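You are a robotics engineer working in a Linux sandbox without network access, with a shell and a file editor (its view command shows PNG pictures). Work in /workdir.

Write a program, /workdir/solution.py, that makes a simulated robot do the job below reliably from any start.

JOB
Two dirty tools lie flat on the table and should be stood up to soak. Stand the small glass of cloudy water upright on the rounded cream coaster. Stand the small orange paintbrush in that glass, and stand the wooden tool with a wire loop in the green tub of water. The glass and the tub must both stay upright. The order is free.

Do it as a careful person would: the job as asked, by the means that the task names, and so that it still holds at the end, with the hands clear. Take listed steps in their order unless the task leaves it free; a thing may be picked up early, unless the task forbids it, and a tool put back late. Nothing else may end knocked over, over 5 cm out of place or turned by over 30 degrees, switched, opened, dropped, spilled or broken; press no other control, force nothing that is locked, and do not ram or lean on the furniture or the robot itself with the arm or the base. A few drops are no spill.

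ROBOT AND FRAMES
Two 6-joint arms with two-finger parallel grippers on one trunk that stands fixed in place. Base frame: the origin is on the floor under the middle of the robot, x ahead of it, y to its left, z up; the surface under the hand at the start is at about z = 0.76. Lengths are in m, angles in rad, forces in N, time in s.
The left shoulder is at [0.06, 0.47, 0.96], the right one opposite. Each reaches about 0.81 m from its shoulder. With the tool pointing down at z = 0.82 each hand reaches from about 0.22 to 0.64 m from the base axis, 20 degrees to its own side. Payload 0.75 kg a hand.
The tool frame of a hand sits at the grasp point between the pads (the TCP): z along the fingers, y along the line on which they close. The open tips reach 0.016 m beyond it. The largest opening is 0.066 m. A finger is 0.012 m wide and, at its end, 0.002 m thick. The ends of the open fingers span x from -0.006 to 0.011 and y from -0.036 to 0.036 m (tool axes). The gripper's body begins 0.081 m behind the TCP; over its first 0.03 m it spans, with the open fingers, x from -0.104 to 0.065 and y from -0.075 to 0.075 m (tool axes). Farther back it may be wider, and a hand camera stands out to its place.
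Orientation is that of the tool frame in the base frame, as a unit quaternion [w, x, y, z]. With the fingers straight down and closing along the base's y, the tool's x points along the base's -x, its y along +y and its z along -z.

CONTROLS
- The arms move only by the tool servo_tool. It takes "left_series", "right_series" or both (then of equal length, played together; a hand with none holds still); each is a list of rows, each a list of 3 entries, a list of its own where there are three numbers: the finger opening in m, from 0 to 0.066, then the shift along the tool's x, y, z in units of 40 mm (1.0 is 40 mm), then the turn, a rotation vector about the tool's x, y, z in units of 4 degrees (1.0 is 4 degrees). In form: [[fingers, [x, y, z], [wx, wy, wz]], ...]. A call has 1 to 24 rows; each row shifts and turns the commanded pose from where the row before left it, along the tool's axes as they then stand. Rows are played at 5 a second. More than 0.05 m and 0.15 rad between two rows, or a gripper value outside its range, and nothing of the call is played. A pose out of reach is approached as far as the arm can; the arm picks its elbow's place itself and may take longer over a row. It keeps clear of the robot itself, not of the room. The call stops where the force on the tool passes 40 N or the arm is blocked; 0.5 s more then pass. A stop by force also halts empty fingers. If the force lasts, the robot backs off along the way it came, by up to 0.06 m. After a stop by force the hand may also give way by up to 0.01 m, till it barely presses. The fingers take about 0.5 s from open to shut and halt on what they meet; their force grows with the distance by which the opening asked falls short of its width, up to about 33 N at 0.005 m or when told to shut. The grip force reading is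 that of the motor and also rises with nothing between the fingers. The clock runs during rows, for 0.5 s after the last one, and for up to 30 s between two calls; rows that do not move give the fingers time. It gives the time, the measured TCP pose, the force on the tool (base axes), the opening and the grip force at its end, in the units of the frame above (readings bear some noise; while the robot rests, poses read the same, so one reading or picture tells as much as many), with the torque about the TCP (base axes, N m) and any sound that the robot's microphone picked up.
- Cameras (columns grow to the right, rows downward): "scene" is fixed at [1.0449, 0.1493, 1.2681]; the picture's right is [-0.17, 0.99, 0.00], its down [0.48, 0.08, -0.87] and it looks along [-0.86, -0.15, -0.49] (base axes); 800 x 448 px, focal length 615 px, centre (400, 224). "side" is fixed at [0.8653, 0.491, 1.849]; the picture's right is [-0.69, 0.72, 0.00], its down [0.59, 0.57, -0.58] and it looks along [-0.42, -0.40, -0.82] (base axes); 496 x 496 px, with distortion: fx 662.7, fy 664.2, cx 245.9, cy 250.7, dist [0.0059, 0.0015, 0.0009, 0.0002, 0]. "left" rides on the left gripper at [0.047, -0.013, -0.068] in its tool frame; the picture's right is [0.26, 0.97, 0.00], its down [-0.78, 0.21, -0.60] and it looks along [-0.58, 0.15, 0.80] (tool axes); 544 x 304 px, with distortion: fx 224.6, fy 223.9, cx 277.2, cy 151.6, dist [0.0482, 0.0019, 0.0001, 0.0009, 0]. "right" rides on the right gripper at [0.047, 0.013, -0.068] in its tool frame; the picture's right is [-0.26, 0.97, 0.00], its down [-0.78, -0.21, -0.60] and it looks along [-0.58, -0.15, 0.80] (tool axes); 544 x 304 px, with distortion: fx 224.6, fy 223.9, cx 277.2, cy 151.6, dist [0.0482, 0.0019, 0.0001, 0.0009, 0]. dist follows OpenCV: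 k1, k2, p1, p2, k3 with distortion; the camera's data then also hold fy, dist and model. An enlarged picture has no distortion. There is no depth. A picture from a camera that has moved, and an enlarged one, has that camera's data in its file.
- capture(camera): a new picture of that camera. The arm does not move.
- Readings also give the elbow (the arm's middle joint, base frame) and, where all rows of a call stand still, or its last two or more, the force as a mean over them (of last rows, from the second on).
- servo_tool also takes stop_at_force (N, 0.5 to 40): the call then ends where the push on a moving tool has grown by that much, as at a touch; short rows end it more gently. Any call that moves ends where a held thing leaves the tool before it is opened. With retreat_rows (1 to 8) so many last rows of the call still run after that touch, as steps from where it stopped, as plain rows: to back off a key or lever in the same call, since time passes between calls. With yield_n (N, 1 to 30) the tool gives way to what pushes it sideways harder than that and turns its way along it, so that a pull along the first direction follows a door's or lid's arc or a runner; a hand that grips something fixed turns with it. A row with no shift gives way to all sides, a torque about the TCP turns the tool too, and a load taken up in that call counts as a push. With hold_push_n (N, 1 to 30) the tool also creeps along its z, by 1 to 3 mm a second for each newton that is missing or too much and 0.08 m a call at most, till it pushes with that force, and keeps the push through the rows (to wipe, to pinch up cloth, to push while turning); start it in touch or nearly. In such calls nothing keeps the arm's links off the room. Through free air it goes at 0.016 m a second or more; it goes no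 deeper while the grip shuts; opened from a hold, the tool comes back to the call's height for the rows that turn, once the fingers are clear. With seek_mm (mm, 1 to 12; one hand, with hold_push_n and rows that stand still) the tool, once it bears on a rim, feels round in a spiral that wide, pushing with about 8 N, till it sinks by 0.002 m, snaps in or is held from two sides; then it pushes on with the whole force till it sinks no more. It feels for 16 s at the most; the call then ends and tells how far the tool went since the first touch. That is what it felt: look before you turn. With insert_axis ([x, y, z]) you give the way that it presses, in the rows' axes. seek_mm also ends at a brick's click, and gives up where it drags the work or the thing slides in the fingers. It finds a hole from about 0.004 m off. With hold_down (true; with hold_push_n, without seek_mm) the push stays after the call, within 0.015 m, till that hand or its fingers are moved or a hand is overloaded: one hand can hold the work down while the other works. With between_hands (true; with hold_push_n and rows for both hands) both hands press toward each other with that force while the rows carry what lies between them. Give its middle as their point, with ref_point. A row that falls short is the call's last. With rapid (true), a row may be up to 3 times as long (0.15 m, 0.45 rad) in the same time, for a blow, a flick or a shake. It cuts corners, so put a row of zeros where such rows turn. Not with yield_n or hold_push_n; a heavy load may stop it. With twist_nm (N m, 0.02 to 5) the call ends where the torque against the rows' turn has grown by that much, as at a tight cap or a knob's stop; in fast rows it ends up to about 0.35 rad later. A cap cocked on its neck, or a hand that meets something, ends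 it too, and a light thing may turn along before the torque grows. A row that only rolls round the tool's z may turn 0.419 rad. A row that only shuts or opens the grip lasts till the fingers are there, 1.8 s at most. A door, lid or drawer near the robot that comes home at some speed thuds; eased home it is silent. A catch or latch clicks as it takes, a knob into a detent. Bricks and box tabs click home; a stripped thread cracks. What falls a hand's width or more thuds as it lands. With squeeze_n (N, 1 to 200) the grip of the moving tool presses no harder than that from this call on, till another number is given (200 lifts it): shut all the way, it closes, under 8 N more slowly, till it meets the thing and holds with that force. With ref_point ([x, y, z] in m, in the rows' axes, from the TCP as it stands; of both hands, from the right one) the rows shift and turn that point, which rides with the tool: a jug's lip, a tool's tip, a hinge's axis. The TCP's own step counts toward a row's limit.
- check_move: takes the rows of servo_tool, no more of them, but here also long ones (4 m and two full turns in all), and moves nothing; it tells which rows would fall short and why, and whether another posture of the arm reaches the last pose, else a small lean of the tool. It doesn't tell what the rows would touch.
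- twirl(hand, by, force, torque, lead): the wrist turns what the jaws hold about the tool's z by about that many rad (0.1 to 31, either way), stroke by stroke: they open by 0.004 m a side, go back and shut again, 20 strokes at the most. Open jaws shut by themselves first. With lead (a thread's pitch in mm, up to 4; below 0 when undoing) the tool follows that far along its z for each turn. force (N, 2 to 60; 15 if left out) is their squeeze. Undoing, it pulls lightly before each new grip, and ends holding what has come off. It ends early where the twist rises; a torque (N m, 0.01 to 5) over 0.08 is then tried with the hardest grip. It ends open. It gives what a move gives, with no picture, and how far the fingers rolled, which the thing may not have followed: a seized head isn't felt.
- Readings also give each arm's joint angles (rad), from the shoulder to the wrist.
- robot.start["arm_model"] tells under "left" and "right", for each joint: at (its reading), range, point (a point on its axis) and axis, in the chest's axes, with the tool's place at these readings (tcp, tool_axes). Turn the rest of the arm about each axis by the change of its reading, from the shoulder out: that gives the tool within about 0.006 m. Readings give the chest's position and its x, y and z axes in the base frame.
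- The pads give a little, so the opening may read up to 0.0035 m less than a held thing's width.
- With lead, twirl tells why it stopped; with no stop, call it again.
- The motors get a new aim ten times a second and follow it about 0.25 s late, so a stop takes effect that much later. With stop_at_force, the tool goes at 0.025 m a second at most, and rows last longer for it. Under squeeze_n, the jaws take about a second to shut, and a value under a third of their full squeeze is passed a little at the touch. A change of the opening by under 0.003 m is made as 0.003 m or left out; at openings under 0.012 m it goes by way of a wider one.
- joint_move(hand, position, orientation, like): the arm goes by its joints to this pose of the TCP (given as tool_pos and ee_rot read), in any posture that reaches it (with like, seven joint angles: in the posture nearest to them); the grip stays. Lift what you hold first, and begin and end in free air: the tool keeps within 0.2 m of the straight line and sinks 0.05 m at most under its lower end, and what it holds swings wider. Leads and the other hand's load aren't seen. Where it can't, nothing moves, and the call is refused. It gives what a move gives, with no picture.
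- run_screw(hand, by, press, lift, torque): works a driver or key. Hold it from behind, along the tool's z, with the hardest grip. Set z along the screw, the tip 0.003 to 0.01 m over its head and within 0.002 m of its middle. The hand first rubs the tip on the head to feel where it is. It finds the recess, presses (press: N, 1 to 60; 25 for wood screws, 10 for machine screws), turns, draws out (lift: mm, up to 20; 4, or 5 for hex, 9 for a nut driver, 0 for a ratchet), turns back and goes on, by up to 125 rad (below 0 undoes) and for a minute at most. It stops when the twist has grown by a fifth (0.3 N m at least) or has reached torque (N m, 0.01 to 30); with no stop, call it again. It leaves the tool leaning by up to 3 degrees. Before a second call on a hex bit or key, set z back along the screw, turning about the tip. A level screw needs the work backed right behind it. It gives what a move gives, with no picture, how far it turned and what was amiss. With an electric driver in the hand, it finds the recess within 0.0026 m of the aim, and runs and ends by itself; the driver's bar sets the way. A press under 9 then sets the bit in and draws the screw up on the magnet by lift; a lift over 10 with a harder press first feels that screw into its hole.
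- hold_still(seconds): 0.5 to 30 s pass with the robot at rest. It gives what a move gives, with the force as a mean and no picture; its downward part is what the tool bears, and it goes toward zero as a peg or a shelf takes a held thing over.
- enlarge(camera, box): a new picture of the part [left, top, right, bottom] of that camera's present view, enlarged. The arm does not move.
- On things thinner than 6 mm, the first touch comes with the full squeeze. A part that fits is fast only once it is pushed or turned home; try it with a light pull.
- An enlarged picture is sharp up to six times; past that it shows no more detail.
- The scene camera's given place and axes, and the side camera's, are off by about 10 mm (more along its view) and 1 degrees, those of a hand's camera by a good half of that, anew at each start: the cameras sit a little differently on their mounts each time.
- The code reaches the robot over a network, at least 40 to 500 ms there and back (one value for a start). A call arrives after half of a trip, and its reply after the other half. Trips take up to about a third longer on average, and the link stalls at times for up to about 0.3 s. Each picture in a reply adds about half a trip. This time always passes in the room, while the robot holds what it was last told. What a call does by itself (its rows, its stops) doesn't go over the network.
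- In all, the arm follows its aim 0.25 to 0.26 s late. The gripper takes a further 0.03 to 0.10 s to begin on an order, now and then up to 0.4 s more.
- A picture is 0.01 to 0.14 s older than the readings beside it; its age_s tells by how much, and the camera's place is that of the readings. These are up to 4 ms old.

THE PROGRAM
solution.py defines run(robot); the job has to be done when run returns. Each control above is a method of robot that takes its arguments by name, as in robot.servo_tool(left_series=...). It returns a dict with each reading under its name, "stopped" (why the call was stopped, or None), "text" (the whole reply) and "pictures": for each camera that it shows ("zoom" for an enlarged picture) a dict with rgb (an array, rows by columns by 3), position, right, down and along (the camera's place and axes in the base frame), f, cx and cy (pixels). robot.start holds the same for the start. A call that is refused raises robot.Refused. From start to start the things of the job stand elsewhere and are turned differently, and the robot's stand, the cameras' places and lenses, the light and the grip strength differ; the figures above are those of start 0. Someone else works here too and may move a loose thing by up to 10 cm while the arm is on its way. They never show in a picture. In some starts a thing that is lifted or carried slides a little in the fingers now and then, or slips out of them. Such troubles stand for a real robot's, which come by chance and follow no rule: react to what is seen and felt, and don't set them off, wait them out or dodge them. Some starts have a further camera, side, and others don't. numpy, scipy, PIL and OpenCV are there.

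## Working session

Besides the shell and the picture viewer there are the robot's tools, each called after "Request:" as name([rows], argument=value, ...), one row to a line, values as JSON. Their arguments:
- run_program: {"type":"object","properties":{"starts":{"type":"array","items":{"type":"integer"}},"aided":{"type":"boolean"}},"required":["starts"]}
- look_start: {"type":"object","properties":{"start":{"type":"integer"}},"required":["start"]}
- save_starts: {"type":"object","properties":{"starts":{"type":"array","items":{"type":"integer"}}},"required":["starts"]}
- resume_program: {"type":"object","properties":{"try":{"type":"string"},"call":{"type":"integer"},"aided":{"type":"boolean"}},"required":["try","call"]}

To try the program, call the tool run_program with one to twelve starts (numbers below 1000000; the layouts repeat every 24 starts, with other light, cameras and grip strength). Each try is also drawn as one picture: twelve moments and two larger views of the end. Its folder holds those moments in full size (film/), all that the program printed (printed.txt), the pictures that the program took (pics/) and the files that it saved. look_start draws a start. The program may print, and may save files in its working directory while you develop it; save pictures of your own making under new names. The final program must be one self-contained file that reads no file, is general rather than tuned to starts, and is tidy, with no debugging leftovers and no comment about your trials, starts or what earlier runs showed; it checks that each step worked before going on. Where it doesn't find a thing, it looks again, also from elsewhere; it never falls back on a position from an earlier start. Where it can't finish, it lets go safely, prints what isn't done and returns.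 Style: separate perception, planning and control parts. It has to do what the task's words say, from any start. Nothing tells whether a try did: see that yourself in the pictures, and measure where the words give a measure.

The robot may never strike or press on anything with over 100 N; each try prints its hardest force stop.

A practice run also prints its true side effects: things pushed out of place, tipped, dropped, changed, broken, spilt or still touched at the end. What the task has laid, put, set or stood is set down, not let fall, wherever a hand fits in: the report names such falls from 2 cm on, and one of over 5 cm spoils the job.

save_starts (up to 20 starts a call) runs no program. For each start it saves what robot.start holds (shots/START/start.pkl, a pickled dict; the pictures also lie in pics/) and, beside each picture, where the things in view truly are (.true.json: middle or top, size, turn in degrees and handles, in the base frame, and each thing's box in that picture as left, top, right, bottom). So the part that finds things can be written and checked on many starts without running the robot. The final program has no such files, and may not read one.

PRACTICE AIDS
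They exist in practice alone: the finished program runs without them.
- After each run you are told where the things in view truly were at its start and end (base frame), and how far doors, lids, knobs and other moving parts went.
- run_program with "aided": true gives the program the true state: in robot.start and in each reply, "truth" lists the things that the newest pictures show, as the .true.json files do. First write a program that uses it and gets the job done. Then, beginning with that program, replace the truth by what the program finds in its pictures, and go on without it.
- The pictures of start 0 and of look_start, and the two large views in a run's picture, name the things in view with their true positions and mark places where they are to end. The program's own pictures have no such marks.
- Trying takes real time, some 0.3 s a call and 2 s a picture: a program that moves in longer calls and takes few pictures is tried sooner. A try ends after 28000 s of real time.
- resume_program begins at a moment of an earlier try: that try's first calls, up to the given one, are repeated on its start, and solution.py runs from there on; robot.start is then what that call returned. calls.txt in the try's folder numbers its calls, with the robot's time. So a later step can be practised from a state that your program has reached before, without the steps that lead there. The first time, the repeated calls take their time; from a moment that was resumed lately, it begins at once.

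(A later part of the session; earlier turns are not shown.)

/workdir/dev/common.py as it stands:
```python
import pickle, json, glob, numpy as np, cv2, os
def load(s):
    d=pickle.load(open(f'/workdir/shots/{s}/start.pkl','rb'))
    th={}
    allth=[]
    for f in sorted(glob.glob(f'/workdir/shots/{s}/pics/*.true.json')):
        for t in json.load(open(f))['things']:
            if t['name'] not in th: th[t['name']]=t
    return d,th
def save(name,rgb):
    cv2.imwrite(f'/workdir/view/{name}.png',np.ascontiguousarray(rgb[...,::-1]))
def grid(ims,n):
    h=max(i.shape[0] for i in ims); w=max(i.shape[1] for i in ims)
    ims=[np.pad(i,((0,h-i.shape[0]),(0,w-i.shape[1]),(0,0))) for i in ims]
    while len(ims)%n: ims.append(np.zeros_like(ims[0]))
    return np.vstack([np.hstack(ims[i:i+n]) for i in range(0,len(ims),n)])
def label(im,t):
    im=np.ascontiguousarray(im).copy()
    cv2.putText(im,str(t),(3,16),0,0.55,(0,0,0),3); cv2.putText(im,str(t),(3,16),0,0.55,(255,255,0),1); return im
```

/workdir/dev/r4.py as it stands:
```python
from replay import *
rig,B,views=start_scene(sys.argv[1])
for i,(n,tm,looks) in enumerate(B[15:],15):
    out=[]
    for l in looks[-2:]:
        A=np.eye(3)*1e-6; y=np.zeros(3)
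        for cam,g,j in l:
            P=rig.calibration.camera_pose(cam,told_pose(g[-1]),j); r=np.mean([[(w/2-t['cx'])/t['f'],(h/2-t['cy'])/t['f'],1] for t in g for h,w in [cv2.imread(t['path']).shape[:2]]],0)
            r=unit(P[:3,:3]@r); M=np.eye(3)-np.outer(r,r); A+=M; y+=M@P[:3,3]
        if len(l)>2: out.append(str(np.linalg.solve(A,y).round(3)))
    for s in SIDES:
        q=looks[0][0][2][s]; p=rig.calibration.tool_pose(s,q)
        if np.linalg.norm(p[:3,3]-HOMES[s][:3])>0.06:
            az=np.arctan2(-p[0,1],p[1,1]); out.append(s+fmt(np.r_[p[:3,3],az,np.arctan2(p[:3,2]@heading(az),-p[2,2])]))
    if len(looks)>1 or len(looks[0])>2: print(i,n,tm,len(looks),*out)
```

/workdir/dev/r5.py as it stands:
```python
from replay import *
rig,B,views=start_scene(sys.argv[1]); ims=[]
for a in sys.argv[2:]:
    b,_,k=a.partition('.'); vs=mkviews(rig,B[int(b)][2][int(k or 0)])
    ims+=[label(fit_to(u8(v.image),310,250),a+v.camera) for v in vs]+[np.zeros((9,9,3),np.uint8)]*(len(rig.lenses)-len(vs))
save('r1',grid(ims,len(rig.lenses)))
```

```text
truly, at the start (base frame, m): small glass middle [0.548, -0.192, 0.785], turned -98.0 degrees; round clay coaster middle [0.328, -0.02, 0.764], turned -117.0 degrees; small paintbrush middle [0.498, -0.269, 0.762], turned 59.0 degrees; wire loop tool middle [0.316, -0.309, 0.766], turned 5.0 degrees; clay reclaim tub middle [0.556, 0.056, 0.793], turned -19.0 degrees; clear plastic film middle [0.388, 0.101, 0.773], its own corners [[0.304, 0.171, 0.76], [0.291, 0.051, 0.76], [0.472, 0.031, 0.76], [0.486, 0.148, 0.76]], 99% lying open; clear parts tray middle [0.386, 0.095, 0.769], turned -90.0 degrees; instruction leaflet middle [0.377, 0.089, 0.76], its own corners [[0.288, 0.147, 0.76], [0.308, 0.009, 0.76], [0.466, 0.032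, 0.76], [0.446, 0.17, 0.76]], 100% lying open; used paper towel middle [0.344, 0.297, 0.765], its own corners [[0.296, 0.328, 0.763], [0.341, 0.24, 0.765], [0.392, 0.266, 0.763], [0.347, 0.354, 0.764]], 100% lying open; used paper towel middle [0.334, 0.321, 0.77], its own corners [[0.289, 0.383, 0.769], [0.352, 0.245, 0.768], [0.379, 0.259, 0.771], [0.316, 0.397, 0.771]], 90% lying open; lid middle [0.672, 0.109, 0.88], turned -96.0 degrees
truly, at the end (base frame, m): small glass middle [0.329, -0.014, 0.793], turned -74.0 degrees; round clay coaster middle [0.328, -0.02, 0.764], turned -117.0 degrees; small paintbrush middle [0.322, -0.007, 0.81], turned -43.0 degrees; wire loop tool middle [0.571, 0.069, 0.813], turned -151.0 degrees; clay reclaim tub middle [0.556, 0.056, 0.793], turned -19.0 degrees; wheel head middle [0.408, 0.446, 0.841], turned -90.0 degrees; wheel spindle middle [0.408, 0.446, 0.832], turned to -0.0 degrees (shut 0.0, open 360.0); splash pan middle [0.408, 0.446, 0.827], turned -79.0 degrees; wheel speed dial middle [0.412, 0.381, 0.799], turned to 0.0 degrees (shut 0.0, open 180.0); mini pottery wheel middle [0.408, 0.446, 0.796], turned -79.0 degrees; cardboard box middle [0.426, 0.386, 0.801], turned -71.0 degrees; vase shaping guide middle [0.366, 0.367, 0.767], turned -90.0 degrees; used paper towel middle [0.334, 0.321, 0.77], its own corners [[0.289, 0.383, 0.769], [0.352, 0.245, 0.768], [0.379, 0.259, 0.771], [0.316, 0.397, 0.771]], 90% lying open; bowl shaping guide middle [0.381, 0.382, 0.767], turned -90.0 degrees; clay comb middle [0.34, 0.444, 0.764], turned -90.0 degrees; smeared foil scrap middle [0.291, 0.429, 0.764], its own corners [[0.269, 0.457, 0.763], [0.275, 0.397, 0.763], [0.313, 0.401, 0.763], [0.307, 0.461, 0.763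]], 100% lying open
truly, parts that move: wheel spindle turns from 0 (shut) to 360 (open) degrees: -0 at the start, -0 to -0 on the way, -0 at the end; wheel speed dial turns from 0 (shut) to 180 (open) degrees: 0 at the start, 0 to 0 on the way, 0 at the end
Trying again: no place for the paintbrush.

start 1017: the program ran to its end; ended at 501 s after 322 calls; force stops 0; side effects: none; picture: runs/044_start1017/film.png
truly, at the start (base frame, m): small glass middle [0.548, -0.192, 0.785], turned -98.0 degrees; round clay coaster middle [0.328, -0.02, 0.764], turned -117.0 degrees; small paintbrush middle [0.498, -0.269, 0.762], turned 59.0 degrees; wire loop tool middle [0.316, -0.309, 0.766], turned 5.0 degrees; clay reclaim tub middle [0.556, 0.056, 0.793], turned -19.0 degrees; clear plastic film middle [0.388, 0.101, 0.773], its own corners [[0.304, 0.171, 0.76], [0.291, 0.051, 0.76], [0.472, 0.031, 0.76], [0.486, 0.148, 0.76]], 99% lying open; clear parts tray middle [0.386, 0.095, 0.769], turned -90.0 degrees; instruction leaflet middle [0.377, 0.089, 0.76], its own corners [[0.288, 0.147, 0.76], [0.308, 0.009, 0.76], [0.466, 0.032, 0.76], [0.446, 0.17, 0.76]], 100% lying open; used paper towel middle [0.344, 0.297, 0.765], its own corners [[0.296, 0.328, 0.763], [0.341, 0.24, 0.765], [0.392, 0.266, 0.763], [0.347, 0.354, 0.764]], 100% lying open; lid middle [0.672, 0.109, 0.88], turned -96.0 degrees; used paper towel middle [0.334, 0.321, 0.77], its own corners [[0.289, 0.383, 0.769], [0.352, 0.245, 0.768], [0.379, 0.259, 0.771], [0.316, 0.397, 0.771]], 90% lying open; clay mould tube middle [0.521, 0.295, 0.784], turned -90.0 degrees; vitamin bottle middle [0.672, 0.109, 0.823], turned -96.0 degrees; wheel speed dial middle [0.412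, 0.381, 0.799], turned to 0.0 degrees (shut 0.0, open 180.0); vase shaping guide middle [0.366, 0.367, 0.767], turned -90.0 degrees; cardboard box middle [0.426, 0.386, 0.801], turned -71.0 degrees
truly, at the end (base frame, m): small glass middle [0.331, -0.017, 0.793], turned -104.0 degrees; round clay coaster middle [0.328, -0.02, 0.764], turned -117.0 degrees; small paintbrush middle [0.323, -0.01, 0.81], turned -47.0 degrees; wire loop tool middle [0.565, 0.074, 0.814], turned -117.0 degrees; clay reclaim tub middle [0.556, 0.055, 0.793], turned -19.0 degrees; wheel head middle [0.408, 0.446, 0.841], turned -90.0 degrees; wheel spindle middle [0.408, 0.446, 0.832], turned to -0.0 degrees (shut 0.0, open 360.0); splash pan middle [0.408, 0.446, 0.827], turned -79.0 degrees; wheel speed dial middle [0.412, 0.381, 0.799], turned to 0.0 degrees (shut 0.0, open 180.0); mini pottery wheel middle [0.408, 0.446, 0.796], turned -79.0 degrees; cardboard box middle [0.426, 0.386, 0.801], turned -71.0 degrees; vase shaping guide middle [0.366, 0.367, 0.767], turned -90.0 degrees; used paper towel middle [0.334, 0.321, 0.77], its own corners [[0.289, 0.383, 0.769], [0.352, 0.245, 0.768], [0.379, 0.259, 0.771], [0.316, 0.397, 0.771]], 90% lying open; bowl shaping guide middle [0.381, 0.382, 0.767], turned -90.0 degrees; smeared foil scrap middle [0.291, 0.429, 0.764], its own corners [[0.269, 0.457, 0.763], [0.275, 0.397, 0.763], [0.313, 0.401, 0.763], [0.307, 0.461, 0.763]], 100% lying open; clay comb middle [0.34, 0.444, 0.764], turned -90.0 degrees
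truly, parts that move: wheel speed dial turns from 0 (shut) to 180 (open) degrees: 0 at the start, 0 to 0 on the way, 0 at the end; wheel spindle turns from 0 (shut) to 360 (open) degrees: -0 at the start, -0 to -0 on the way, -0 at the end

start 1065: the program ran to its end; ended at 416 s after 387 calls; force stops 0; side effects: none; picture: runs/044_start1065/film.png
truly, at the start (base frame, m): small glass middle [0.548, -0.192, 0.785], turned -99.0 degrees; round clay coaster middle [0.328, -0.02, 0.764], turned -117.0 degrees; small paintbrush middle [0.498, -0.269, 0.762], turned 59.0 degrees; wire loop tool middle [0.316, -0.309, 0.766], turned 5.0 degrees; clay reclaim tub middle [0.556, 0.056, 0.793], turned -19.0 degrees; clear plastic film middle [0.388, 0.101, 0.773], its own corners [[0.304, 0.171, 0.76], [0.291, 0.051, 0.76], [0.472, 0.031, 0.76], [0.486, 0.148, 0.76]], 99% lying open; clear parts tray middle [0.386, 0.095, 0.769], turned -90.0 degrees; instruction leaflet middle [0.377, 0.089, 0.76], its own corners [[0.288, 0.147, 0.76], [0.308, 0.009, 0.76], [0.466, 0.032, 0.76], [0.446, 0.17, 0.76]], 100% lying open; lid middle [0.672, 0.109, 0.88], turned -96.0 degrees; used paper towel middle [0.344, 0.297, 0.765], its own corners [[0.296, 0.327, 0.763], [0.342, 0.24, 0.765], [0.392, 0.266, 0.763], [0.347, 0.354, 0.764]], 100% lying open; used paper towel middle [0.335, 0.321, 0.77], its own corners [[0.29, 0.383, 0.769], [0.352, 0.245, 0.768], [0.379, 0.259, 0.771], [0.317, 0.397, 0.771]], 90% lying open; vitamin bottle middle [0.672, 0.109, 0.823], turned -96.0 degrees; clay mould tube middle [0.521, 0.295, 0.784], turned -90.0 degrees; wheel speed dial middle [0.412, 0.381, 0.799], turned to 0.0 degrees (shut 0.0, open 180.0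); vase shaping guide middle [0.366, 0.367, 0.767], turned -90.0 degrees; cardboard box middle [0.426, 0.386, 0.801], turned -71.0 degrees
truly, at the end (base frame, m): small glass middle [0.33, -0.016, 0.793], turned -99.0 degrees; round clay coaster middle [0.328, -0.02, 0.764], turned -117.0 degrees; small paintbrush middle [0.322, -0.009, 0.81], turned -48.0 degrees; wire loop tool middle [0.571, 0.069, 0.813], turned -151.0 degrees; clay reclaim tub middle [0.556, 0.056, 0.793], turned -19.0 degrees; wheel head middle [0.408, 0.446, 0.841], turned -90.0 degrees; splash pan middle [0.408, 0.446, 0.827], turned -79.0 degrees; wheel speed dial middle [0.412, 0.381, 0.799], turned to 0.0 degrees (shut 0.0, open 180.0); mini pottery wheel middle [0.408, 0.446, 0.796], turned -79.0 degrees; cardboard box middle [0.426, 0.386, 0.801], turned -71.0 degrees; vase shaping guide middle [0.366, 0.367, 0.767], turned -90.0 degrees; used paper towel middle [0.335, 0.321, 0.77], its own corners [[0.29, 0.383, 0.769], [0.352, 0.245, 0.768], [0.379, 0.259, 0.771], [0.317, 0.397, 0.771]], 90% lying open; bowl shaping guide middle [0.381, 0.381, 0.767], turned -90.0 degrees; smeared foil scrap middle [0.291, 0.429, 0.764], its own corners [[0.269, 0.457, 0.763], [0.275, 0.397, 0.763], [0.313, 0.401, 0.763], [0.307, 0.461, 0.763]], 100% lying open; clay comb middle [0.34, 0.444, 0.764], turned -90.0 degrees; used paper towel middle [0.344, 0.297, 0.765], its own corners [[0.296, 0.327, 0.763], [0.342, 0.24, 0.765], [0.392, 0.266, 0.763], [0.347, 0.354, 0.764]], 100% lying open
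truly, parts that move: wheel speed dial turns from 0 (shut) to 180 (open) degrees: 0 at the start, 0 to 0 on the way, 0 at the end; wheel spindle turns from 0 (shut) to 360 (open) degrees: -0 at the start, -0 to -0 on the way, -0 at the end
Trying again: the paintbrush is not where it was.

start 276: the program ran to its end; ended at 491 s after 322 calls; force stops 0; side effects: none; picture: runs/044_start276/film.png
truly, at the start (base frame, m): small glass middle [0.587, -0.118, 0.785], turned -62.0 degrees; round clay coaster middle [0.418, 0.069, 0.764], turned 150.0 degrees; small paintbrush middle [0.46, -0.045, 0.762], turned -81.0 degrees; wire loop tool middle [0.311, -0.036, 0.766], turned -163.0 degrees; clay reclaim tub middle [0.638, 0.101, 0.793], turned 91.0 degrees; clear plastic film middle [0.388, 0.201, 0.773], its own corners [[0.304, 0.271, 0.76], [0.291, 0.151, 0.76], [0.472, 0.131, 0.76], [0.486, 0.248, 0.76]], 99% lying open; clear parts tray middle [0.386, 0.195, 0.769], turned -90.0 degrees; instruction leaflet middle [0.377, 0.189, 0.76], its own corners [[0.288, 0.247, 0.76], [0.308, 0.109, 0.76], [0.466, 0.132, 0.76], [0.446, 0.27, 0.76]], 100% lying open; used paper towel middle [0.344, 0.397, 0.765], its own corners [[0.296, 0.427, 0.763], [0.342, 0.34, 0.765], [0.392, 0.366, 0.763], [0.347, 0.454, 0.764]], 100% lying open; used paper towel middle [0.335, 0.421, 0.77], its own corners [[0.29, 0.483, 0.769], [0.352, 0.345, 0.768], [0.379, 0.359, 0.771], [0.317, 0.497, 0.771]], 90% lying open; lid middle [0.672, 0.209, 0.88], turned -96.0 degrees
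truly, at the end (base frame, m): small glass middle [0.419, 0.067, 0.793], turned -46.0 degrees; round clay coaster middle [0.418, 0.069, 0.764], turned 150.0 degrees; small paintbrush middle [0.429, 0.071, 0.81], turned -150.0 degrees; wire loop tool middle [0.657, 0.101, 0.813], turned -180.0 degrees; clay reclaim tub middle [0.638, 0.101, 0.793], turned 91.0 degrees; wheel head middle [0.408, 0.546, 0.841], turned -90.0 degrees; wheel speed dial middle [0.412, 0.481, 0.799], turned to 0.0 degrees (shut 0.0, open 180.0); used paper towel middle [0.335, 0.421, 0.77], its own corners [[0.29, 0.483, 0.769], [0.352, 0.345, 0.768], [0.379, 0.359, 0.771], [0.317, 0.497, 0.771]], 90% lying open; splash pan middle [0.408, 0.546, 0.827], turned -79.0 degrees; used paper towel middle [0.344, 0.397, 0.765], its own corners [[0.296, 0.427, 0.763], [0.342, 0.34, 0.765], [0.392, 0.366, 0.763], [0.347, 0.454, 0.764]], 100% lying open; cardboard box middle [0.426, 0.486, 0.801], turned -71.0 degrees; vase shaping guide middle [0.366, 0.467, 0.767], turned -90.0 degrees; bowl shaping guide middle [0.381, 0.481, 0.767], turned -90.0 degrees; mini pottery wheel middle [0.408, 0.546, 0.796], turned -79.0 degrees; smeared foil scrap middle [0.291, 0.529, 0.764], its own corners [[0.269, 0.557, 0.763], [0.275, 0.497, 0.763], [0.313, 0.501, 0.763], [0.307, 0.561, 0.763]], 100% lying open; clay comb middle [0.34, 0.544, 0.764], turned -90.0 degrees
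truly, parts that move: wheel speed dial turns from 0 (shut) to 180 (open) degrees: 0 at the start, 0 to 0 on the way, 0 at the end; wheel spindle turns from 0 (shut) to 360 (open) degrees: -0 at the start, -0 to -0 on the way, -0 at the end; tea light carton lid turns from 0 (shut) to 170 (open) degrees: -0 at the start, -0 to -0 on the way, -0 at the end

start 277: the program ran to its end; ended at 461 s after 386 calls; force stops 0; side effects: none; picture: runs/044_start277/film.png
truly, at the start (base frame, m): small glass middle [0.493, -0.026, 0.785], turned 134.0 degrees; round clay coaster middle [0.316, 0.063, 0.764], turned -4.0 degrees; small paintbrush middle [0.475, -0.177, 0.762], turned -45.0 degrees; wire loop tool middle [0.366, -0.044, 0.766], turned -150.0 degrees; clay reclaim tub middle [0.543, 0.098, 0.793], turned -140.0 degrees; clear plastic film middle [0.338, 0.251, 0.773], its own corners [[0.254, 0.321, 0.76], [0.241, 0.201, 0.76], [0.422, 0.181, 0.76], [0.436, 0.298, 0.76]], 99% lying open; clear parts tray middle [0.336, 0.245, 0.769], turned -90.0 degrees; instruction leaflet middle [0.327, 0.239, 0.76], its own corners [[0.238, 0.297, 0.76], [0.258, 0.159, 0.76], [0.416, 0.182, 0.76], [0.396, 0.32, 0.76]], 100% lying open; lid middle [0.622, 0.259, 0.88], turned -96.0 degrees
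truly, at the end (base frame, m): small glass middle [0.315, 0.062, 0.793], turned 134.0 degrees; round clay coaster middle [0.316, 0.063, 0.764], turned -4.0 degrees; small paintbrush middle [0.309, 0.07, 0.81], turned -65.0 degrees; wire loop tool middle [0.562, 0.103, 0.813], turned -164.0 degrees; clay reclaim tub middle [0.543, 0.098, 0.793], turned -140.0 degrees; wheel speed dial middle [0.362, 0.531, 0.799], turned to 0.0 degrees (shut 0.0, open 180.0); wheel head middle [0.358, 0.596, 0.841], turned -90.0 degrees; used paper towel middle [0.294, 0.447, 0.765], its own corners [[0.246, 0.477, 0.763], [0.292, 0.39, 0.765], [0.342, 0.416, 0.763], [0.297, 0.504, 0.764]], 100% lying open; used paper towel middle [0.285, 0.471, 0.77], its own corners [[0.24, 0.533, 0.769], [0.302, 0.395, 0.768], [0.329, 0.409, 0.771], [0.267, 0.547, 0.771]], 90% lying open; clear plastic film middle [0.338, 0.251, 0.773], its own corners [[0.254, 0.321, 0.76], [0.241, 0.201, 0.76], [0.422, 0.181, 0.76], [0.436, 0.298, 0.76]], 99% lying open; cardboard box middle [0.376, 0.536, 0.801], turned -71.0 degrees; splash pan middle [0.358, 0.596, 0.827], turned -79.0 degrees; vase shaping guide middle [0.316, 0.517, 0.767], turned -90.0 degrees; clear parts tray middle [0.336, 0.245, 0.769], turned -90.0 degrees; bowl shaping guide middle [0.331, 0.531, 0.767], turned -90.0 degrees; instruction leaflet middle [0.327, 0.239, 0.76], its own corners [[0.238, 0.297, 0.76], [0.258, 0.159, 0.76], [0.416, 0.182, 0.76], [0.396, 0.32, 0.76]], 100% lying open
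truly, parts that move: wheel speed dial turns from 0 (shut) to 180 (open) degrees: 0 at the start, 0 to 0 on the way, 0 at the end; wheel spindle turns from 0 (shut) to 360 (open) degrees: -0 at the start, -0 to -0 on the way, -0 at the end

start 278: the program ran to its end; ended at 364 s after 319 calls; force stops 0; side effects: none; picture: runs/044_start278/film.png
truly, at the start (base frame, m): small glass middle [0.544, -0.002, 0.785], turned -2.0 degrees; round clay coaster middle [0.308, 0.146, 0.764], turned 154.0 degrees; small paintbrush middle [0.526, -0.121, 0.762], turned 34.0 degrees; wire loop tool middle [0.291, -0.072, 0.766], turned 155.0 degrees; clay reclaim tub middle [0.482, 0.166, 0.793], turned -24.0 degrees; clear plastic film middle [0.338, 0.301, 0.773], its own corners [[0.254, 0.371, 0.76], [0.241, 0.251, 0.76], [0.422, 0.231, 0.76], [0.436, 0.348, 0.76]], 99% lying open; clear parts tray middle [0.336, 0.295, 0.769], turned -90.0 degrees; instruction leaflet middle [0.327, 0.289, 0.76], its own corners [[0.238, 0.347, 0.76], [0.258, 0.209, 0.76], [0.416, 0.232, 0.76], [0.396, 0.37, 0.76]], 100% lying open; lid middle [0.622, 0.309, 0.88], turned -96.0 degrees; vitamin bottle middle [0.622, 0.309, 0.823], turned -96.0 degrees; used paper towel middle [0.294, 0.497, 0.765], its own corners [[0.246, 0.528, 0.763], [0.291, 0.44, 0.765], [0.342, 0.466, 0.763], [0.297, 0.554, 0.764]], 100% lying open
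truly, at the end (base frame, m): small glass middle [0.308, 0.144, 0.793], turned 44.0 degrees; round clay coaster middle [0.308, 0.146, 0.764], turned 154.0 degrees; small paintbrush middle [0.306, 0.153, 0.81], turned -77.0 degrees; wire loop tool middle [0.498, 0.18, 0.814], turned -133.0 degrees; clay reclaim tub middle [0.482, 0.166, 0.793], turned -24.0 degrees; clear plastic film middle [0.338, 0.301, 0.773], its own corners [[0.254, 0.371, 0.76], [0.241, 0.251, 0.76], [0.422, 0.231, 0.76], [0.436, 0.348, 0.76]], 99% lying open; clear parts tray middle [0.336, 0.295, 0.769], turned -90.0 degrees; instruction leaflet middle [0.327, 0.289, 0.76], its own corners [[0.238, 0.347, 0.76], [0.258, 0.209, 0.76], [0.416, 0.232, 0.76], [0.396, 0.37, 0.76]], 100% lying open; used paper towel middle [0.294, 0.497, 0.765], its own corners [[0.246, 0.528, 0.763], [0.291, 0.44, 0.765], [0.342, 0.466, 0.763], [0.297, 0.554, 0.764]], 100% lying open; used paper towel middle [0.284, 0.521, 0.77], its own corners [[0.239, 0.583, 0.769], [0.302, 0.445, 0.768], [0.329, 0.459, 0.771], [0.266, 0.597, 0.771]], 90% lying open; wheel speed dial middle [0.362, 0.581, 0.799], turned to 0.0 degrees (shut 0.0, open 180.0); cardboard box middle [0.376, 0.586, 0.801], turned -71.0 degrees; lid middle [0.622, 0.309, 0.88], turned -96.0 degrees; wheel head middle [0.358, 0.646, 0.841], turned -90.0 degrees; vase shaping guide middle [0.316, 0.567, 0.767], turned -90.0 degrees; splash pan middle [0.358, 0.646, 0.827], turned -79.0 degrees
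truly, parts that move: wheel speed dial turns from 0 (shut) to 180 (open) degrees: 0 at the start, 0 to 0 on the way, 0 at the end; tea light carton lid turns from 0 (shut) to 170 (open) degrees: -0 at the start, -0 to -0 on the way, -0 at the end

start 279: the program ran to its end; ended at 409 s after 390 calls; force stops 0; side effects: none; picture: runs/044_start279/film.png
truly, at the start (base frame, m): small glass middle [0.53, 0.002, 0.785], turned -121.0 degrees; round clay coaster middle [0.297, -0.087, 0.764], turned 25.0 degrees; small paintbrush middle [0.593, -0.126, 0.762], turned 28.0 degrees; wire loop tool middle [0.454, -0.149, 0.766], turned -9.0 degrees; clay reclaim tub middle [0.563, 0.171, 0.793], turned 84.0 degrees; clear plastic film middle [0.388, 0.201, 0.773], its own corners [[0.304, 0.271, 0.76], [0.291, 0.151, 0.76], [0.472, 0.131, 0.76], [0.486, 0.248, 0.76]], 99% lying open; clear parts tray middle [0.386, 0.195, 0.769], turned -90.0 degrees; instruction leaflet middle [0.377, 0.189, 0.76], its own corners [[0.288, 0.247, 0.76], [0.308, 0.109, 0.76], [0.466, 0.132, 0.76], [0.446, 0.27, 0.76]], 100% lying open; lid middle [0.672, 0.209, 0.88], turned -96.0 degrees; used paper towel middle [0.344, 0.397, 0.765], its own corners [[0.296, 0.427, 0.763], [0.342, 0.34, 0.765], [0.392, 0.366, 0.763], [0.347, 0.454, 0.764]], 100% lying open; used paper towel middle [0.335, 0.421, 0.77], its own corners [[0.29, 0.483, 0.769], [0.352, 0.345, 0.768], [0.379, 0.359, 0.771], [0.317, 0.497, 0.771]], 90% lying open; vitamin bottle middle [0.672, 0.209, 0.823], turned -96.0 degrees; clay mould tube middle [0.521, 0.395, 0.784], turned -90.0 degrees; wheel speed dial middle [0.412, 0.481, 0.799], turned to 0.0 degrees (shut 0.0, open 180.0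)
truly, at the end (base frame, m): small glass middle [0.296, -0.088, 0.793], turned -151.0 degrees; round clay coaster middle [0.297, -0.087, 0.764], turned 25.0 degrees; small paintbrush middle [0.287, -0.084, 0.81], turned -24.0 degrees; wire loop tool middle [0.573, 0.154, 0.814], turned 113.0 degrees; clay reclaim tub middle [0.563, 0.171, 0.793], turned 84.0 degrees; wheel head middle [0.408, 0.546, 0.841], turned -90.0 degrees; wheel speed dial middle [0.412, 0.481, 0.799], turned to 0.0 degrees (shut 0.0, open 180.0); used paper towel middle [0.335, 0.421, 0.77], its own corners [[0.29, 0.483, 0.769], [0.352, 0.345, 0.768], [0.379, 0.359, 0.771], [0.317, 0.497, 0.771]], 90% lying open; used paper towel middle [0.344, 0.397, 0.765], its own corners [[0.296, 0.427, 0.763], [0.342, 0.34, 0.765], [0.392, 0.366, 0.763], [0.347, 0.454, 0.764]], 100% lying open; splash pan middle [0.408, 0.546, 0.827], turned -79.0 degrees; cardboard box middle [0.426, 0.486, 0.801], turned -71.0 degrees; vase shaping guide middle [0.366, 0.467, 0.767], turned -90.0 degrees; bowl shaping guide middle [0.381, 0.481, 0.767], turned -90.0 degrees; mini pottery wheel middle [0.408, 0.546, 0.796], turned -79.0 degrees; smeared foil scrap middle [0.291, 0.529, 0.764], its own corners [[0.269, 0.557, 0.763], [0.275, 0.497, 0.763], [0.313, 0.501, 0.763], [0.307, 0.561, 0.763]], 100% lying open; clay comb middle [0.34, 0.544, 0.764], turned -90.0 degrees
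truly, parts that move: wheel speed dial turns from 0 (shut) to 180 (open) degrees: 0 at the start, 0 to 0 on the way, 0 at the end

start 280: the program ran to its end; ended at 429 s after 428 calls; force stops 0; side effects: none; picture: runs/044_start280/film.png
truly, at the start (base frame, m): small glass middle [0.556, 0.051, 0.785], turned 86.0 degrees; round clay coaster middle [0.345, -0.04, 0.764], turned 39.0 degrees; small paintbrush middle [0.43, -0.002, 0.762], turned 79.0 degrees; wire loop tool middle [0.233, 0.003, 0.766], turned 117.0 degrees; clay reclaim tub middle [0.497, 0.156, 0.793], turned -68.0 degrees; clear plastic film middle [0.338, 0.251, 0.773], its own corners [[0.254, 0.321, 0.76], [0.241, 0.201, 0.76], [0.422, 0.181, 0.76], [0.436, 0.298, 0.76]], 99% lying open; clear parts tray middle [0.336, 0.245, 0.769], turned -90.0 degrees; instruction leaflet middle [0.327, 0.239, 0.76], its own corners [[0.238, 0.297, 0.76], [0.258, 0.159, 0.76], [0.416, 0.182, 0.76], [0.396, 0.32, 0.76]], 100% lying open; lid middle [0.622, 0.259, 0.88], turned -96.0 degrees; vitamin bottle middle [0.622, 0.259, 0.823], turned -96.0 degrees; used paper towel middle [0.294, 0.447, 0.765], its own corners [[0.246, 0.478, 0.763], [0.291, 0.39, 0.765], [0.342, 0.416, 0.763], [0.297, 0.504, 0.764]], 100% lying open; used paper towel middle [0.284, 0.471, 0.77], its own corners [[0.239, 0.533, 0.769], [0.302, 0.395, 0.768], [0.329, 0.409, 0.771], [0.266, 0.547, 0.771]], 90% lying open; clay mould tube middle [0.471, 0.445, 0.784], turned -90.0 degrees
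truly, at the end (base frame, m): small glass middle [0.346, -0.032, 0.793], turned 90.0 degrees; round clay coaster middle [0.349, -0.028, 0.764], turned 44.0 degrees; small paintbrush middle [0.339, -0.026, 0.81], turned -39.0 degrees; wire loop tool middle [0.517, 0.16, 0.815], turned -179.0 degrees; clay reclaim tub middle [0.496, 0.156, 0.793], turned -68.0 degrees; wheel speed dial middle [0.362, 0.531, 0.799], turned to 0.0 degrees (shut 0.0, open 180.0); wheel head middle [0.358, 0.596, 0.841], turned -90.0 degrees; used paper towel middle [0.294, 0.447, 0.765], its own corners [[0.246, 0.478, 0.763], [0.291, 0.39, 0.765], [0.342, 0.416, 0.763], [0.297, 0.504, 0.764]], 100% lying open; used paper towel middle [0.284, 0.471, 0.77], its own corners [[0.239, 0.533, 0.769], [0.302, 0.395, 0.768], [0.329, 0.409, 0.771], [0.266, 0.547, 0.771]], 90% lying open; cardboard box middle [0.376, 0.536, 0.801], turned -71.0 degrees; clear plastic film middle [0.338, 0.251, 0.773], its own corners [[0.254, 0.321, 0.76], [0.241, 0.201, 0.76], [0.422, 0.181, 0.76], [0.436, 0.298, 0.76]], 99% lying open; splash pan middle [0.358, 0.596, 0.827], turned -79.0 degrees; clay mould tube middle [0.471, 0.445, 0.784], turned -90.0 degrees; vase shaping guide middle [0.316, 0.517, 0.767], turned -90.0 degrees; clear parts tray middle [0.336, 0.245, 0.769], turned -90.0 degrees; bowl shaping guide middle [0.331, 0.532, 0.767], turned -90.0 degrees
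truly, parts that move: wheel speed dial turns from 0 (shut) to 180 (open) degrees: 0 at the start, 0 to 0 on the way, 0 at the end; wheel spindle turns from 0 (shut) to 360 (open) degrees: -0 at the start, -0 to -0 on the way, -0 at the end
Trying again: the wire loop tool is not where it was.

start 281: the program ran to its end; ended at 1027 s after 676 calls; force stops 0; side effects: none; picture: runs/044_start281/film.png
truly, at the start (base frame, m): small glass middle [0.622, -0.121, 0.785], turned -141.0 degrees; round clay coaster middle [0.329, -0.055, 0.764], turned -112.0 degrees; small paintbrush middle [0.517, -0.132, 0.762], turned -115.0 degrees; wire loop tool middle [0.514, -0.261, 0.766], turned -86.0 degrees; clay reclaim tub middle [0.557, 0.116, 0.793], turned 65.0 degrees; clear plastic film middle [0.388, 0.101, 0.773], its own corners [[0.304, 0.171, 0.76], [0.291, 0.051, 0.76], [0.472, 0.031, 0.76], [0.486, 0.148, 0.76]], 99% lying open; clear parts tray middle [0.386, 0.095, 0.769], turned -90.0 degrees; instruction leaflet middle [0.377, 0.089, 0.76], its own corners [[0.288, 0.147, 0.76], [0.308, 0.009, 0.76], [0.466, 0.032, 0.76], [0.446, 0.17, 0.76]], 100% lying open; used paper towel middle [0.344, 0.297, 0.765], its own corners [[0.296, 0.328, 0.763], [0.341, 0.24, 0.765], [0.392, 0.266, 0.763], [0.347, 0.354, 0.764]], 100% lying open; used paper towel middle [0.334, 0.321, 0.77], its own corners [[0.289, 0.383, 0.769], [0.352, 0.245, 0.768], [0.379, 0.259, 0.771], [0.316, 0.397, 0.771]], 90% lying open; lid middle [0.672, 0.109, 0.88], turned -96.0 degrees; clay mould tube middle [0.521, 0.295, 0.784], turned -90.0 degrees; wheel speed dial middle [0.412, 0.381, 0.799], turned to 0.0 degrees (shut 0.0, open 180.0); vase shaping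 guide middle [0.366, 0.367, 0.767], turned -90.0 degrees
truly, at the end (base frame, m): small glass middle [0.332, -0.053, 0.793], turned -160.0 degrees; round clay coaster middle [0.329, -0.055, 0.764], turned -112.0 degrees; small paintbrush middle [0.592, -0.144, 0.762], turned -100.0 degrees; wire loop tool middle [0.262, 0.016, 0.765], turned -113.0 degrees; clay reclaim tub middle [0.557, 0.116, 0.793], turned 65.0 degrees; wheel head middle [0.408, 0.446, 0.841], turned -90.0 degrees; splash pan middle [0.408, 0.446, 0.827], turned -79.0 degrees; wheel speed dial middle [0.412, 0.381, 0.799], turned to 0.0 degrees (shut 0.0, open 180.0); mini pottery wheel middle [0.408, 0.446, 0.796], turned -79.0 degrees; cardboard box middle [0.426, 0.386, 0.801], turned -71.0 degrees; vase shaping guide middle [0.366, 0.367, 0.767], turned -90.0 degrees; used paper towel middle [0.334, 0.321, 0.77], its own corners [[0.289, 0.383, 0.769], [0.352, 0.245, 0.768], [0.379, 0.259, 0.771], [0.316, 0.397, 0.771]], 90% lying open; bowl shaping guide middle [0.381, 0.382, 0.767], turned -90.0 degrees; clay comb middle [0.34, 0.444, 0.764], turned -90.0 degrees; smeared foil scrap middle [0.291, 0.429, 0.764], its own corners [[0.269, 0.457, 0.763], [0.275, 0.397, 0.763], [0.313, 0.401, 0.763], [0.307, 0.461, 0.763]], 100% lying open; used paper towel middle [0.344, 0.297, 0.765], its own corners [[0.296, 0.328, 0.763], [0.341, 0.24, 0.765], [0.392, 0.266, 0.763], [0.347, 0.354, 0.764]], 100% lying open
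truly, parts that move: wheel speed dial turns from 0 (shut) to 180 (open) degrees: 0 at the start, 0 to 0 on the way, 0 at the end
Trying again: the paintbrush is not where it was.
Trying again: the left arm stopped: stopped in row 5 (left hand): the held thing left the tool; the commanded pose is now the measured one.
Trying again: the wire loop tool is not where it was.
Trying again: the wire loop tool is not where it was.
Trying again: the wire loop tool is not where it was.
Trying again: the wire loop tool is not where it was.
Trying again: the wire loop tool is not where it was.
Trying again: the wire loop tool is not where it was.
Trying again: the wire loop tool is not where it was.
Trying again: the wire loop tool is not where it was.
Trying again: the wire loop tool is not where it was.
Trying again: the wire loop tool is not where it was.
Not done: the wire loop tool was not seen standing on or in the tub.
Not done: the paintbrush was not seen standing on or in the glass.
```

Request:
save_starts(starts=[281])

```text
shots/281: start.pkl, pics/000_scene.true.json, pics/000_right.true.json, pics/000_left.true.json, pics/000_side.true.json
```

```bash
cd /workdir/dev && export OMP_NUM_THREADS=1 OPENBLAS_NUM_THREADS=1 && timeout 560 python3 r4.py 044_start281 | tail -32 | cut -c1-150; cat parts/38_scene.py
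```

```text
22 188 296.7 5 [ 0.521 -0.254  0.765] [ 0.594 -0.14   0.761]
23 210 325.6 1 [ 0.521 -0.25   0.767] right(0.52 -0.25 0.835   96  -0)
24 216 332.7 1 [ 0.522 -0.252  0.766] right(0.52 -0.25 0.795   96  -0)
25 230 352.4 1 [ 0.521 -0.248  0.808] right(0.52 -0.24 0.817   93   0)
26 237 365.7 1 [0.266 0.005 0.806] right(0.26 0.01 0.817   90  -1)
27 256 398.0 5 [0.262 0.003 0.761] [ 0.595 -0.137  0.761]
28 279 431.1 1 [0.259 0.016 0.763] left(0.26 0.05 0.837   88  -8)
29 285 438.1 1 [0.259 0.017 0.764] left(0.26 0.05 0.798   88  -8)
30 299 456.6 1 [0.26  0.016 0.802] left(0.26 0.05 0.815   88  -8)
31 311 482.6 6 [0.264 0.02  0.761] [ 0.595 -0.137  0.76 ]
32 338 521.2 2 right(0.27 0.06 0.833  105  -0)
33 348 541.1 5 [0.265 0.023 0.761] [ 0.595 -0.137  0.76 ]
34 371 575.6 2 right(0.27 0.06 0.835  104  -1)
35 381 595.7 5 [0.265 0.023 0.761] [ 0.595 -0.137  0.76 ]
36 404 630.9 2 right(0.27 0.06 0.834  104  -0)
37 414 650.7 5 [0.265 0.023 0.761] [ 0.595 -0.138  0.761]
38 437 685.4 2 right(0.27 0.06 0.834  104  -0)
39 443 692.2 2 right(0.27 0.07 0.797  105  -1)
40 453 712.0 5 [0.264 0.024 0.761] [ 0.594 -0.138  0.76 ]
41 476 743.0 2 right(0.27 0.06 0.834  105  -0)
42 486 762.5 5 [0.265 0.022 0.761] [ 0.594 -0.138  0.76 ]
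43 509 792.0 2 right(0.27 0.06 0.835  105  -0)
44 519 811.5 5 [0.265 0.022 0.761] [ 0.595 -0.138  0.76 ]
45 542 840.8 2 right(0.27 0.06 0.835  104  -1)
46 552 860.4 5 [0.265 0.023 0.761] [ 0.594 -0.139  0.76 ]
47 575 889.8 2 right(0.27 0.06 0.832  104  -0)
48 585 909.2 5 [0.265 0.022 0.761] [ 0.595 -0.137  0.761]
49 608 938.6 2 right(0.27 0.06 0.833  104  -1)
50 614 945.1 2 right(0.27 0.06 0.797  104  -1)
51 624 963.9 5 [0.264 0.023 0.761] [ 0.595 -0.138  0.761]
52 647 994.1 2 right(0.27 0.06 0.834  104  -0)
53 657 1013.7 5 [0.265 0.023 0.761] [ 0.595 -0.138  0.76 ]
class Scene:
    """The things as last seen, which of them have been missed since, and the clutter round them."""

    def __init__(self, views):
        self.tints = tints_of(views)
        self.things, self.lost = {}, set()
        self.update(KINDS, views, anywhere=True)
        self.clutter = Clutter(views, self.things.values())

    def _read(self, views):
        """The views of cameras whose colours are known, with their materials worked out."""
        views = [view for view in views if view.camera in self.tints]
        for view in views:
            view.materials = view.materials or materials_in(view, self.tints[view.camera])
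        return views

    def update(self, kinds, views, anywhere=False):
        """Finds things in the views, near their last places or anywhere."""
        for kind in sorted(kinds, key=KINDS.index):
            thing = find(kind, self._read(views), self.things, anywhere) if views else None
            if thing:
                self.things[kind] = thing
                self.lost.discard(kind)
            else:
                self.lost.add(kind)

    def measure_hold(self, hold, pose, views, anywhere=False):
        """How a thing now sits in the hand at `pose`, or None."""
        hold = find_in_hand(hold, pose, self._read(views), anywhere)
        if hold:
            self.things[hold.kind] = hold.carried(pose)
        return hold

    def is_over_goal(self, kind):
        """Whether a thing, as last seen, stands on or in its goal."""
        thing, goal = self.things[kind], self.things[GOALS[kind]]
        off_middle = np.linalg.norm((thing.at(kind.length / 4) - goal.base)[:2])
        return thing.is_standing and off_middle < (0.012 if kind is GLASS else goal.kind.radius)

    def is_known(self, kind):
        """Whether a thing and its goal were both found when last looked for."""
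        return not self.lost & {kind, GOALS[kind]}

    def left_to_do(self):
        return [kind for kind in GOALS if not (self.is_known(kind) and self.is_over_goal(kind))]
```

```bash
cd /workdir/dev && export OMP_NUM_THREADS=1 OPENBLAS_NUM_THREADS=1 && python3 r5.py 044_start281 33.3 34.0 34.1 && grep -n "def save" -A4 common.py && cat parts/32_finding.py
```

```text
10:def save(name,rgb):
11-    cv2.imwrite(f'/workdir/view/{name}.png',np.ascontiguousarray(rgb[...,::-1]))
12-def grid(ims,n):
13-    h=max(i.shape[0] for i in ims); w=max(i.shape[1] for i in ims)
14-    ims=[np.pad(i,((0,h-i.shape[0]),(0,w-i.shape[1]),(0,0))) for i in ims]
# =============================================================================
# Perception: finding the things
# =============================================================================

EXPECTED_CERTAINTY = 0.6    # enough where a thing is expected to be; elsewhere it takes 1
CLEAR_CERTAINTY = 1.25      # a held thing that shows less clearly gets a second look
LYING_TOOL_CONTRAST = 0.42
WITNESS_CONTRAST = 0.3


@dataclass(frozen=True)
class Cue:
    """A material shows at some points of a thing and ends before others. The points are
    in millimetres along the thing's axis, to its side and toward the camera."""
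    material: str
    weight: float
    inside: np.ndarray
    outside: np.ndarray
    least: float = 0.0      # the contrast, if any, without which a fit doesn't count


@dataclass(frozen=True)
class Looks:
    heart: float            # where along the axis the first cue's material is centred
    covers: tuple           # things that may hide this one or pass for it
    cues: list


def arcs(radii, heights, first=0, last=345):
    """Points round the axis; the angle 0 faces the camera."""
    radius, height, angle = lattice(radii, heights, np.radians(np.arange(first, last + 1, 15))).T
    return np.c_[height, radius * np.sin(angle), radius * np.cos(angle)]


def stripes(alongs, sides=(0,)):
    return lattice(alongs, sides, [0])


LOOKS = {
    TUB: Looks(0.050, (LOOP_TOOL,), [
        Cue("green", 0.6, arcs([43], [60]), arcs([48], [67], 90, 270), 0.5),
        Cue("green", 0.4, arcs([38.5], [6, 30], -90, 90), stripes([10, 25, 40, 55], [-49, 49]))]),
    COASTER: Looks(0.008, (GLASS, TUB), [
        Cue("cream", 0.6, arcs([24, 30, 32.5], [8]), arcs([42, 46], [8]), 0.47),
        Cue("pale", 0.4, arcs([32, 34.5], [8]), arcs([42, 48], [8]), 0.3)]),
    GLASS: Looks(0.028, (BRUSH,), [
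        Cue("smooth", 0.35, arcs([19.5], [11, 20, 29], -45, 45), stripes(range(8, 33, 6), [-21, 21]), 0.3),
        Cue("smooth", 0.15, arcs([15], [35], 90, 270), arcs([21.5], [35], 90, 270)),
        Cue("gleam", 0.5, arcs([21.4], [49.7]), arcs([18, 25], [49.7]), 0.16)]),
    LOOP_TOOL: Looks(0.088, (BRUSH,), [
        Cue("wood", 0.7, stripes(range(48, 133, 12), [-3.5, 0, 3.5]), stripes(range(48, 133, 12), [-8, 8]), 0.45),
        Cue("wood", 0.15, stripes([35, 38, 139, 142]), stripes([26, 29, 146, 149])),
        Cue("brass", 0.2, stripes([23, 26, 29]), stripes([23, 26, 29], [-8, 8]))]),
    BRUSH: Looks(0.064, (LOOP_TOOL,), [
        Cue("orange", 0.45, stripes(range(48, 81, 8), [-1.2, 1.2]), stripes(range(48, 81, 8), [-5, 5]), 0.38),
        Cue("orange", 0.2, stripes([43, 45, 83, 85]), stripes([36, 39, 89, 92])),
        Cue("orange", 0.2, stripes([4, 7, 10]), stripes([4, 7, 10], [-5, 5])),
        Cue("pale", 0.15, stripes(range(16, 39, 4)), stripes(range(16, 39, 8), [-5, 5]))]),
}


class Finder:
    """Fits one kind of thing to the masked parts of some views."""

    def __init__(self, kind, views, masks):
        self.kind, self.looks, self.views, self.masks = kind, LOOKS[kind], views, masks
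        self.maps = [{cue.material: view.materials[cue.material] * mask for cue in self.looks.cues}
                     for view, mask in zip(views, masks)]
        self.random = np.random.default_rng(0)

    def _contrasts(self, bases, axes):
        """The contrast of each cue and how much of it is in sight, by view, cue and pose."""
        contrasts, sights = np.zeros((2, len(self.views), len(self.looks.cues), len(bases)))
        for number, (view, maps, mask) in enumerate(zip(self.views, self.maps, self.masks)):
            sides = unit(np.cross(axes, view.pose[:3, 3] - bases) + 1e-9)
            frames = np.stack([axes, sides, np.cross(sides, axes)], 1) / 1000
            for index, cue in enumerate(self.looks.cues):
                inside = view.pixels(bases[:, None] + cue.inside @ frames)
                outside = view.pixels(bases[:, None] + cue.outside @ frames)
                likeness = maps[cue.material]
                contrasts[number, index] = (sample(likeness, inside).mean(1) - sample(likeness, outside).mean(1)) / 255
                if len(bases) == 1:
                    sights[number, index] = sample(mask & view.clear, inside).mean(1)
        return contrasts, sights

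    def scores(self, bases, axes):
        """How well poses fit; a perfect fit counts about 1 in every view."""
        return [cue.weight for cue in self.looks.cues] @ self._contrasts(bases, axes)[0].sum(0)

    def score(self, thing):
        return self.scores(thing.base[None], thing.axis[None])[0]

    def certainty(self, thing):
        """At least 1 where the cues show well enough; the less of them is in sight, the more is asked.
        A lying tool is judged as a whole, one that stands in water by its handle."""
        contrasts, sights = np.sum(self._contrasts(thing.base[None], thing.axis[None]), (1, 3))
        shares = contrasts / (sights + 0.4)
        if not thing.is_standing:
            return [cue.weight for cue in self.looks.cues] @ shares / LYING_TOOL_CONTRAST
        return min(share / cue.least for share, cue in zip(shares, self.looks.cues) if cue.least)

    def witnesses(self, thing):
        """How many views show the first cue."""
        return np.sum(self._contrasts(thing.base[None], thing.axis[None])[0][:, 0] > WITNESS_CONTRAST)

    def most_likely(self, fits, last):
        """The best of the fits that are to be believed, or None. It takes less to believe that a thing
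        is still as it was. A single view doesn't tell how far off a tool is, unless it lies where it lay."""
        believed = []
        for fit in fits:
            unmoved = fit.is_like(last)
            placed = self.kind not in TOOLS or unmoved and not fit.is_raised_tool or self.witnesses(fit) > 1
            if placed and self.certainty(fit) > (EXPECTED_CERTAINTY if unmoved else 1):
                believed.append(fit)
        return max(believed, key=lambda fit: self.score(fit) + 0.15 * fit.is_like(last), default=None)

    def best_of(self, bases, axes):
        best = np.argmax(self.scores(bases, axes))
        return Thing(self.kind, bases[best], axes[best])

    def refined(self, thing, shifts, turns, side=None, pivot=None):
        """The best pose near that of `thing`. It may be off by about `shifts` along its axis, along
        `side` (level, unless given) and across both, and swung by about `turns` toward the last two."""
        across = unit(np.cross(thing.axis, np.cross(UP, thing.axis) if side is None else side))
        frame = np.array([thing.axis, np.cross(across, thing.axis), across])
        pivot = self.looks.heart if pivot is None else pivot

        def poses(amounts):
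            axes = unit(thing.axis + (amounts[:, 3:] * turns) @ frame[1:])
            return thing.at(pivot) + (amounts[:, :3] * shifts) @ frame - pivot * axes, axes

        middle, spread = np.zeros(5), np.full(5, 1.3)
        for count in (900, 400, 300, 200, 200, 200, 200):
            amounts = middle + spread * self.random.normal(size=(count, 5))
            amounts[0] = middle
            merits = self.scores(*poses(amounts)) - 0.004 * (amounts ** 2).sum(1)
            elite = amounts[np.argsort(-merits)[:10]]
            middle, spread = elite.mean(0), 0.4 * spread + 0.8 * elite.std(0)
        bases, axes = poses(middle[None])
        return Thing(self.kind, bases[0], axes[0])

    def likely_hearts(self, low, high, levels, count):
        """The places at some levels, between two corners, where the thing's main material shows most."""
        sheet = Sheet.level(low, high, 0, 0.002)
        cells, name = sheet.grid(), self.looks.cues[0].material
        size, blobs = 0.6 * self.kind.radius / sheet.step, []
        for level in levels:
            seen = sum(sample(maps[name], view.pixels(cells + level * UP)).astype(np.float32)
                       for view, maps in zip(self.views, self.maps))
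            blobs.append(blur(seen, size) - blur(seen, 3 * size))
        blobs = np.array(blobs)
        layers, rows, cols = np.nonzero((blobs > 0) & (blobs == ndimage.maximum_filter(blobs, (7, 15, 15))))
        hearts = cells[rows, cols] + np.outer(np.take(levels, layers), UP)
        return hearts[np.argsort(-blobs[layers, rows, cols])[:count]]

    def upright(self, heart, level):
        """The best fit of a vessel near `heart` that stands at the height `level`."""
        steps = np.linspace(-0.6, 0.6, 11) * self.kind.radius
        bases = lattice(heart[0] + steps, heart[1] + steps, [level])
        thing = self.best_of(bases, np.tile(UP, (len(bases), 1)))
        return self.refined(thing, (0, 0.003, 0.003), (0, 0), side=[1, 0, 0])

    def lying(self, heart):
        """The best fits of a tool that lies level, with its handle through `heart`."""
        return self._through(heart, heading(np.radians(np.arange(0, 180, 6))), (0.008, 0.002, 0), (0.06, 0))

    def askew(self, heart):
        """The best fits of a tool that points any way, with its handle through `heart`."""
        axes = leaning(*np.radians(lattice(np.arange(0, 360, 8), np.arange(6, 91, 7))).T)
        return self._through(heart, axes, (0.008, 0.002, 0.002), (0.06, 0.06))

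    def _through(self, heart, axes, shifts, turns):
        """Finds a tool's line among some axes through `heart`, and the best fit on it each way round."""

        def best_slid(heart, axes, slides):
            bases = heart + np.multiply.outer(slides - self.looks.heart, axes)
            return self.refined(self.best_of(bases.reshape(-1, 3), np.tile(axes, (len(slides), 1))), shifts, turns)

        line = best_slid(heart, axes, (self.kind.length - self.looks.heart) * np.linspace(-1, 1, 9))
        slides = self.kind.length * np.linspace(-1, 1, 81)
        return [best_slid(line.at(self.looks.heart), sign * line.axis[None], slides) for sign in (1, -1)]

    def standing_in(self, vessel):
        """The best fit of a tool that leans on the rim of a vessel."""
        azimuths, leans = np.radians(lattice(np.arange(0, 360, 6), np.arange(6, 61, 6))).T
        axes = leaning(azimuths, leans)
        depth, radius = vessel.kind.length - vessel.kind.floor, vessel.kind.radius
        outward = radius - WALL - self.kind.radius / np.cos(leans)
        on_rim = vessel.at(vessel.kind.length) + heading(azimuths) * outward[:, None]
        inside = np.minimum(depth / np.cos(leans), 1.7 * radius / np.sin(leans))
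        return self.refined(self.best_of(on_rim - inside[:, None] * axes, axes), (0.005, 0.003, 0.003), (0.1, 0.1))


def find(kind, views, things, anywhere=False):
    """Where the views show a kind of thing, or None. `things` are as last seen. Unless told
    to look anywhere, it looks only near the thing's last place and on or in the others."""
    covers = [padded(things[cover].surface(), 0.001) for cover in LOOKS[kind].covers if cover in things]
    finder = Finder(kind, views, [view.clear & ~view.mask_of(covers) for view in views])
    return (find_tool if kind in TOOLS else find_upright)(finder, things, anywhere)


def find_upright(finder, things, anywhere):
    kind, height, last = finder.kind, finder.looks.heart, things.get(finder.kind)
    corners = (AREA_LOW, AREA_HIGH) if anywhere else last.base + [[-0.04], [0.04]]
    hearts = finder.likely_hearts(*corners, [TABLE_Z + height], 8 if anywhere else 2)
    fits = [finder.upright(heart, TABLE_Z) for heart in hearts]
    if last:
        fits.append(finder.upright(last.base, TABLE_Z))
    if kind is GLASS and COASTER in things:
        fits.append(finder.upright(things[COASTER].base, TABLE_Z + COASTER.length))
    return finder.most_likely(fits, last)


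def find_tool(finder, things, anywhere):
    """A tool lies on the table or stands in a vessel. Failing that, it has fallen onto something."""
    last = things.get(finder.kind)
    corners = (AREA_LOW, AREA_HIGH) if anywhere else last.at(finder.looks.heart) + [[-0.07], [0.07]]
    hearts = finder.likely_hearts(*corners, [TABLE_Z + finder.kind.radius], 8 if anywhere else 3)
    fits = [fit for heart in hearts for fit in finder.lying(heart)]
    fits += [finder.standing_in(things[vessel]) for vessel in (GLASS, TUB) if vessel in things]
    best = finder.most_likely(fits, last)
    # With only a few views of the whole table, too much would pass for a tool at some height.
    if best or not (len(finder.views) > 6 if anywhere else last.is_raised_tool):
        return best
    hearts = finder.likely_hearts(*corners, TABLE_Z + np.arange(0.008, 0.08, 0.004), 6 if anywhere else 2)
    fits = [fit for heart in hearts for fit in finder.askew(heart) if fit.is_raised_tool and abs(fit.axis[2]) < 0.35]
    return finder.most_likely(fits, last)


def find_in_hand(hold, pose, views, anywhere=False):
    """How a held thing sits in the hand at `pose`, or None. It may have slid or swung a little
    in the jaws; if told to look anywhere, a tool may have done so by any amount."""
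    kind, thing, pinch = hold.kind, hold.carried(pose), carry(pose, FINGERTIP / 2 * UP)
    finder = Finder(kind, views, [view.filled for view in views])
    shifts = (0.005, 0.002, 0.003) if kind is GLASS else (0.008, 0.0025, 0.003)
    turns = (0.015, 0.08) if kind is GLASS else (0.05, 0.15)
    for _ in range(2):
        thing = finder.refined(thing, shifts, turns, pose[:3, 1], (pinch - thing.base) @ thing.axis)
    if anywhere and kind in TOOLS:
        low, high = pinch + kind.length * np.array([[-0.6], [0.6]])
        hearts = finder.likely_hearts(low, high, np.arange(low[2], high[2], 0.004), 4)
        fits = [fit for heart in hearts for fit in finder.askew(heart)
                if fit.distance(pinch) < 0.012 and finder.witnesses(fit) > 1]
        thing = max([thing] + fits, key=lambda fit: finder.score(fit) + 0.3 * (fit is thing))
    seen = finder.certainty(thing) > (EXPECTED_CERTAINTY if anywhere else CLEAR_CERTAINTY)
    return thing.carried(np.linalg.inv(pose)) if seen else None
```

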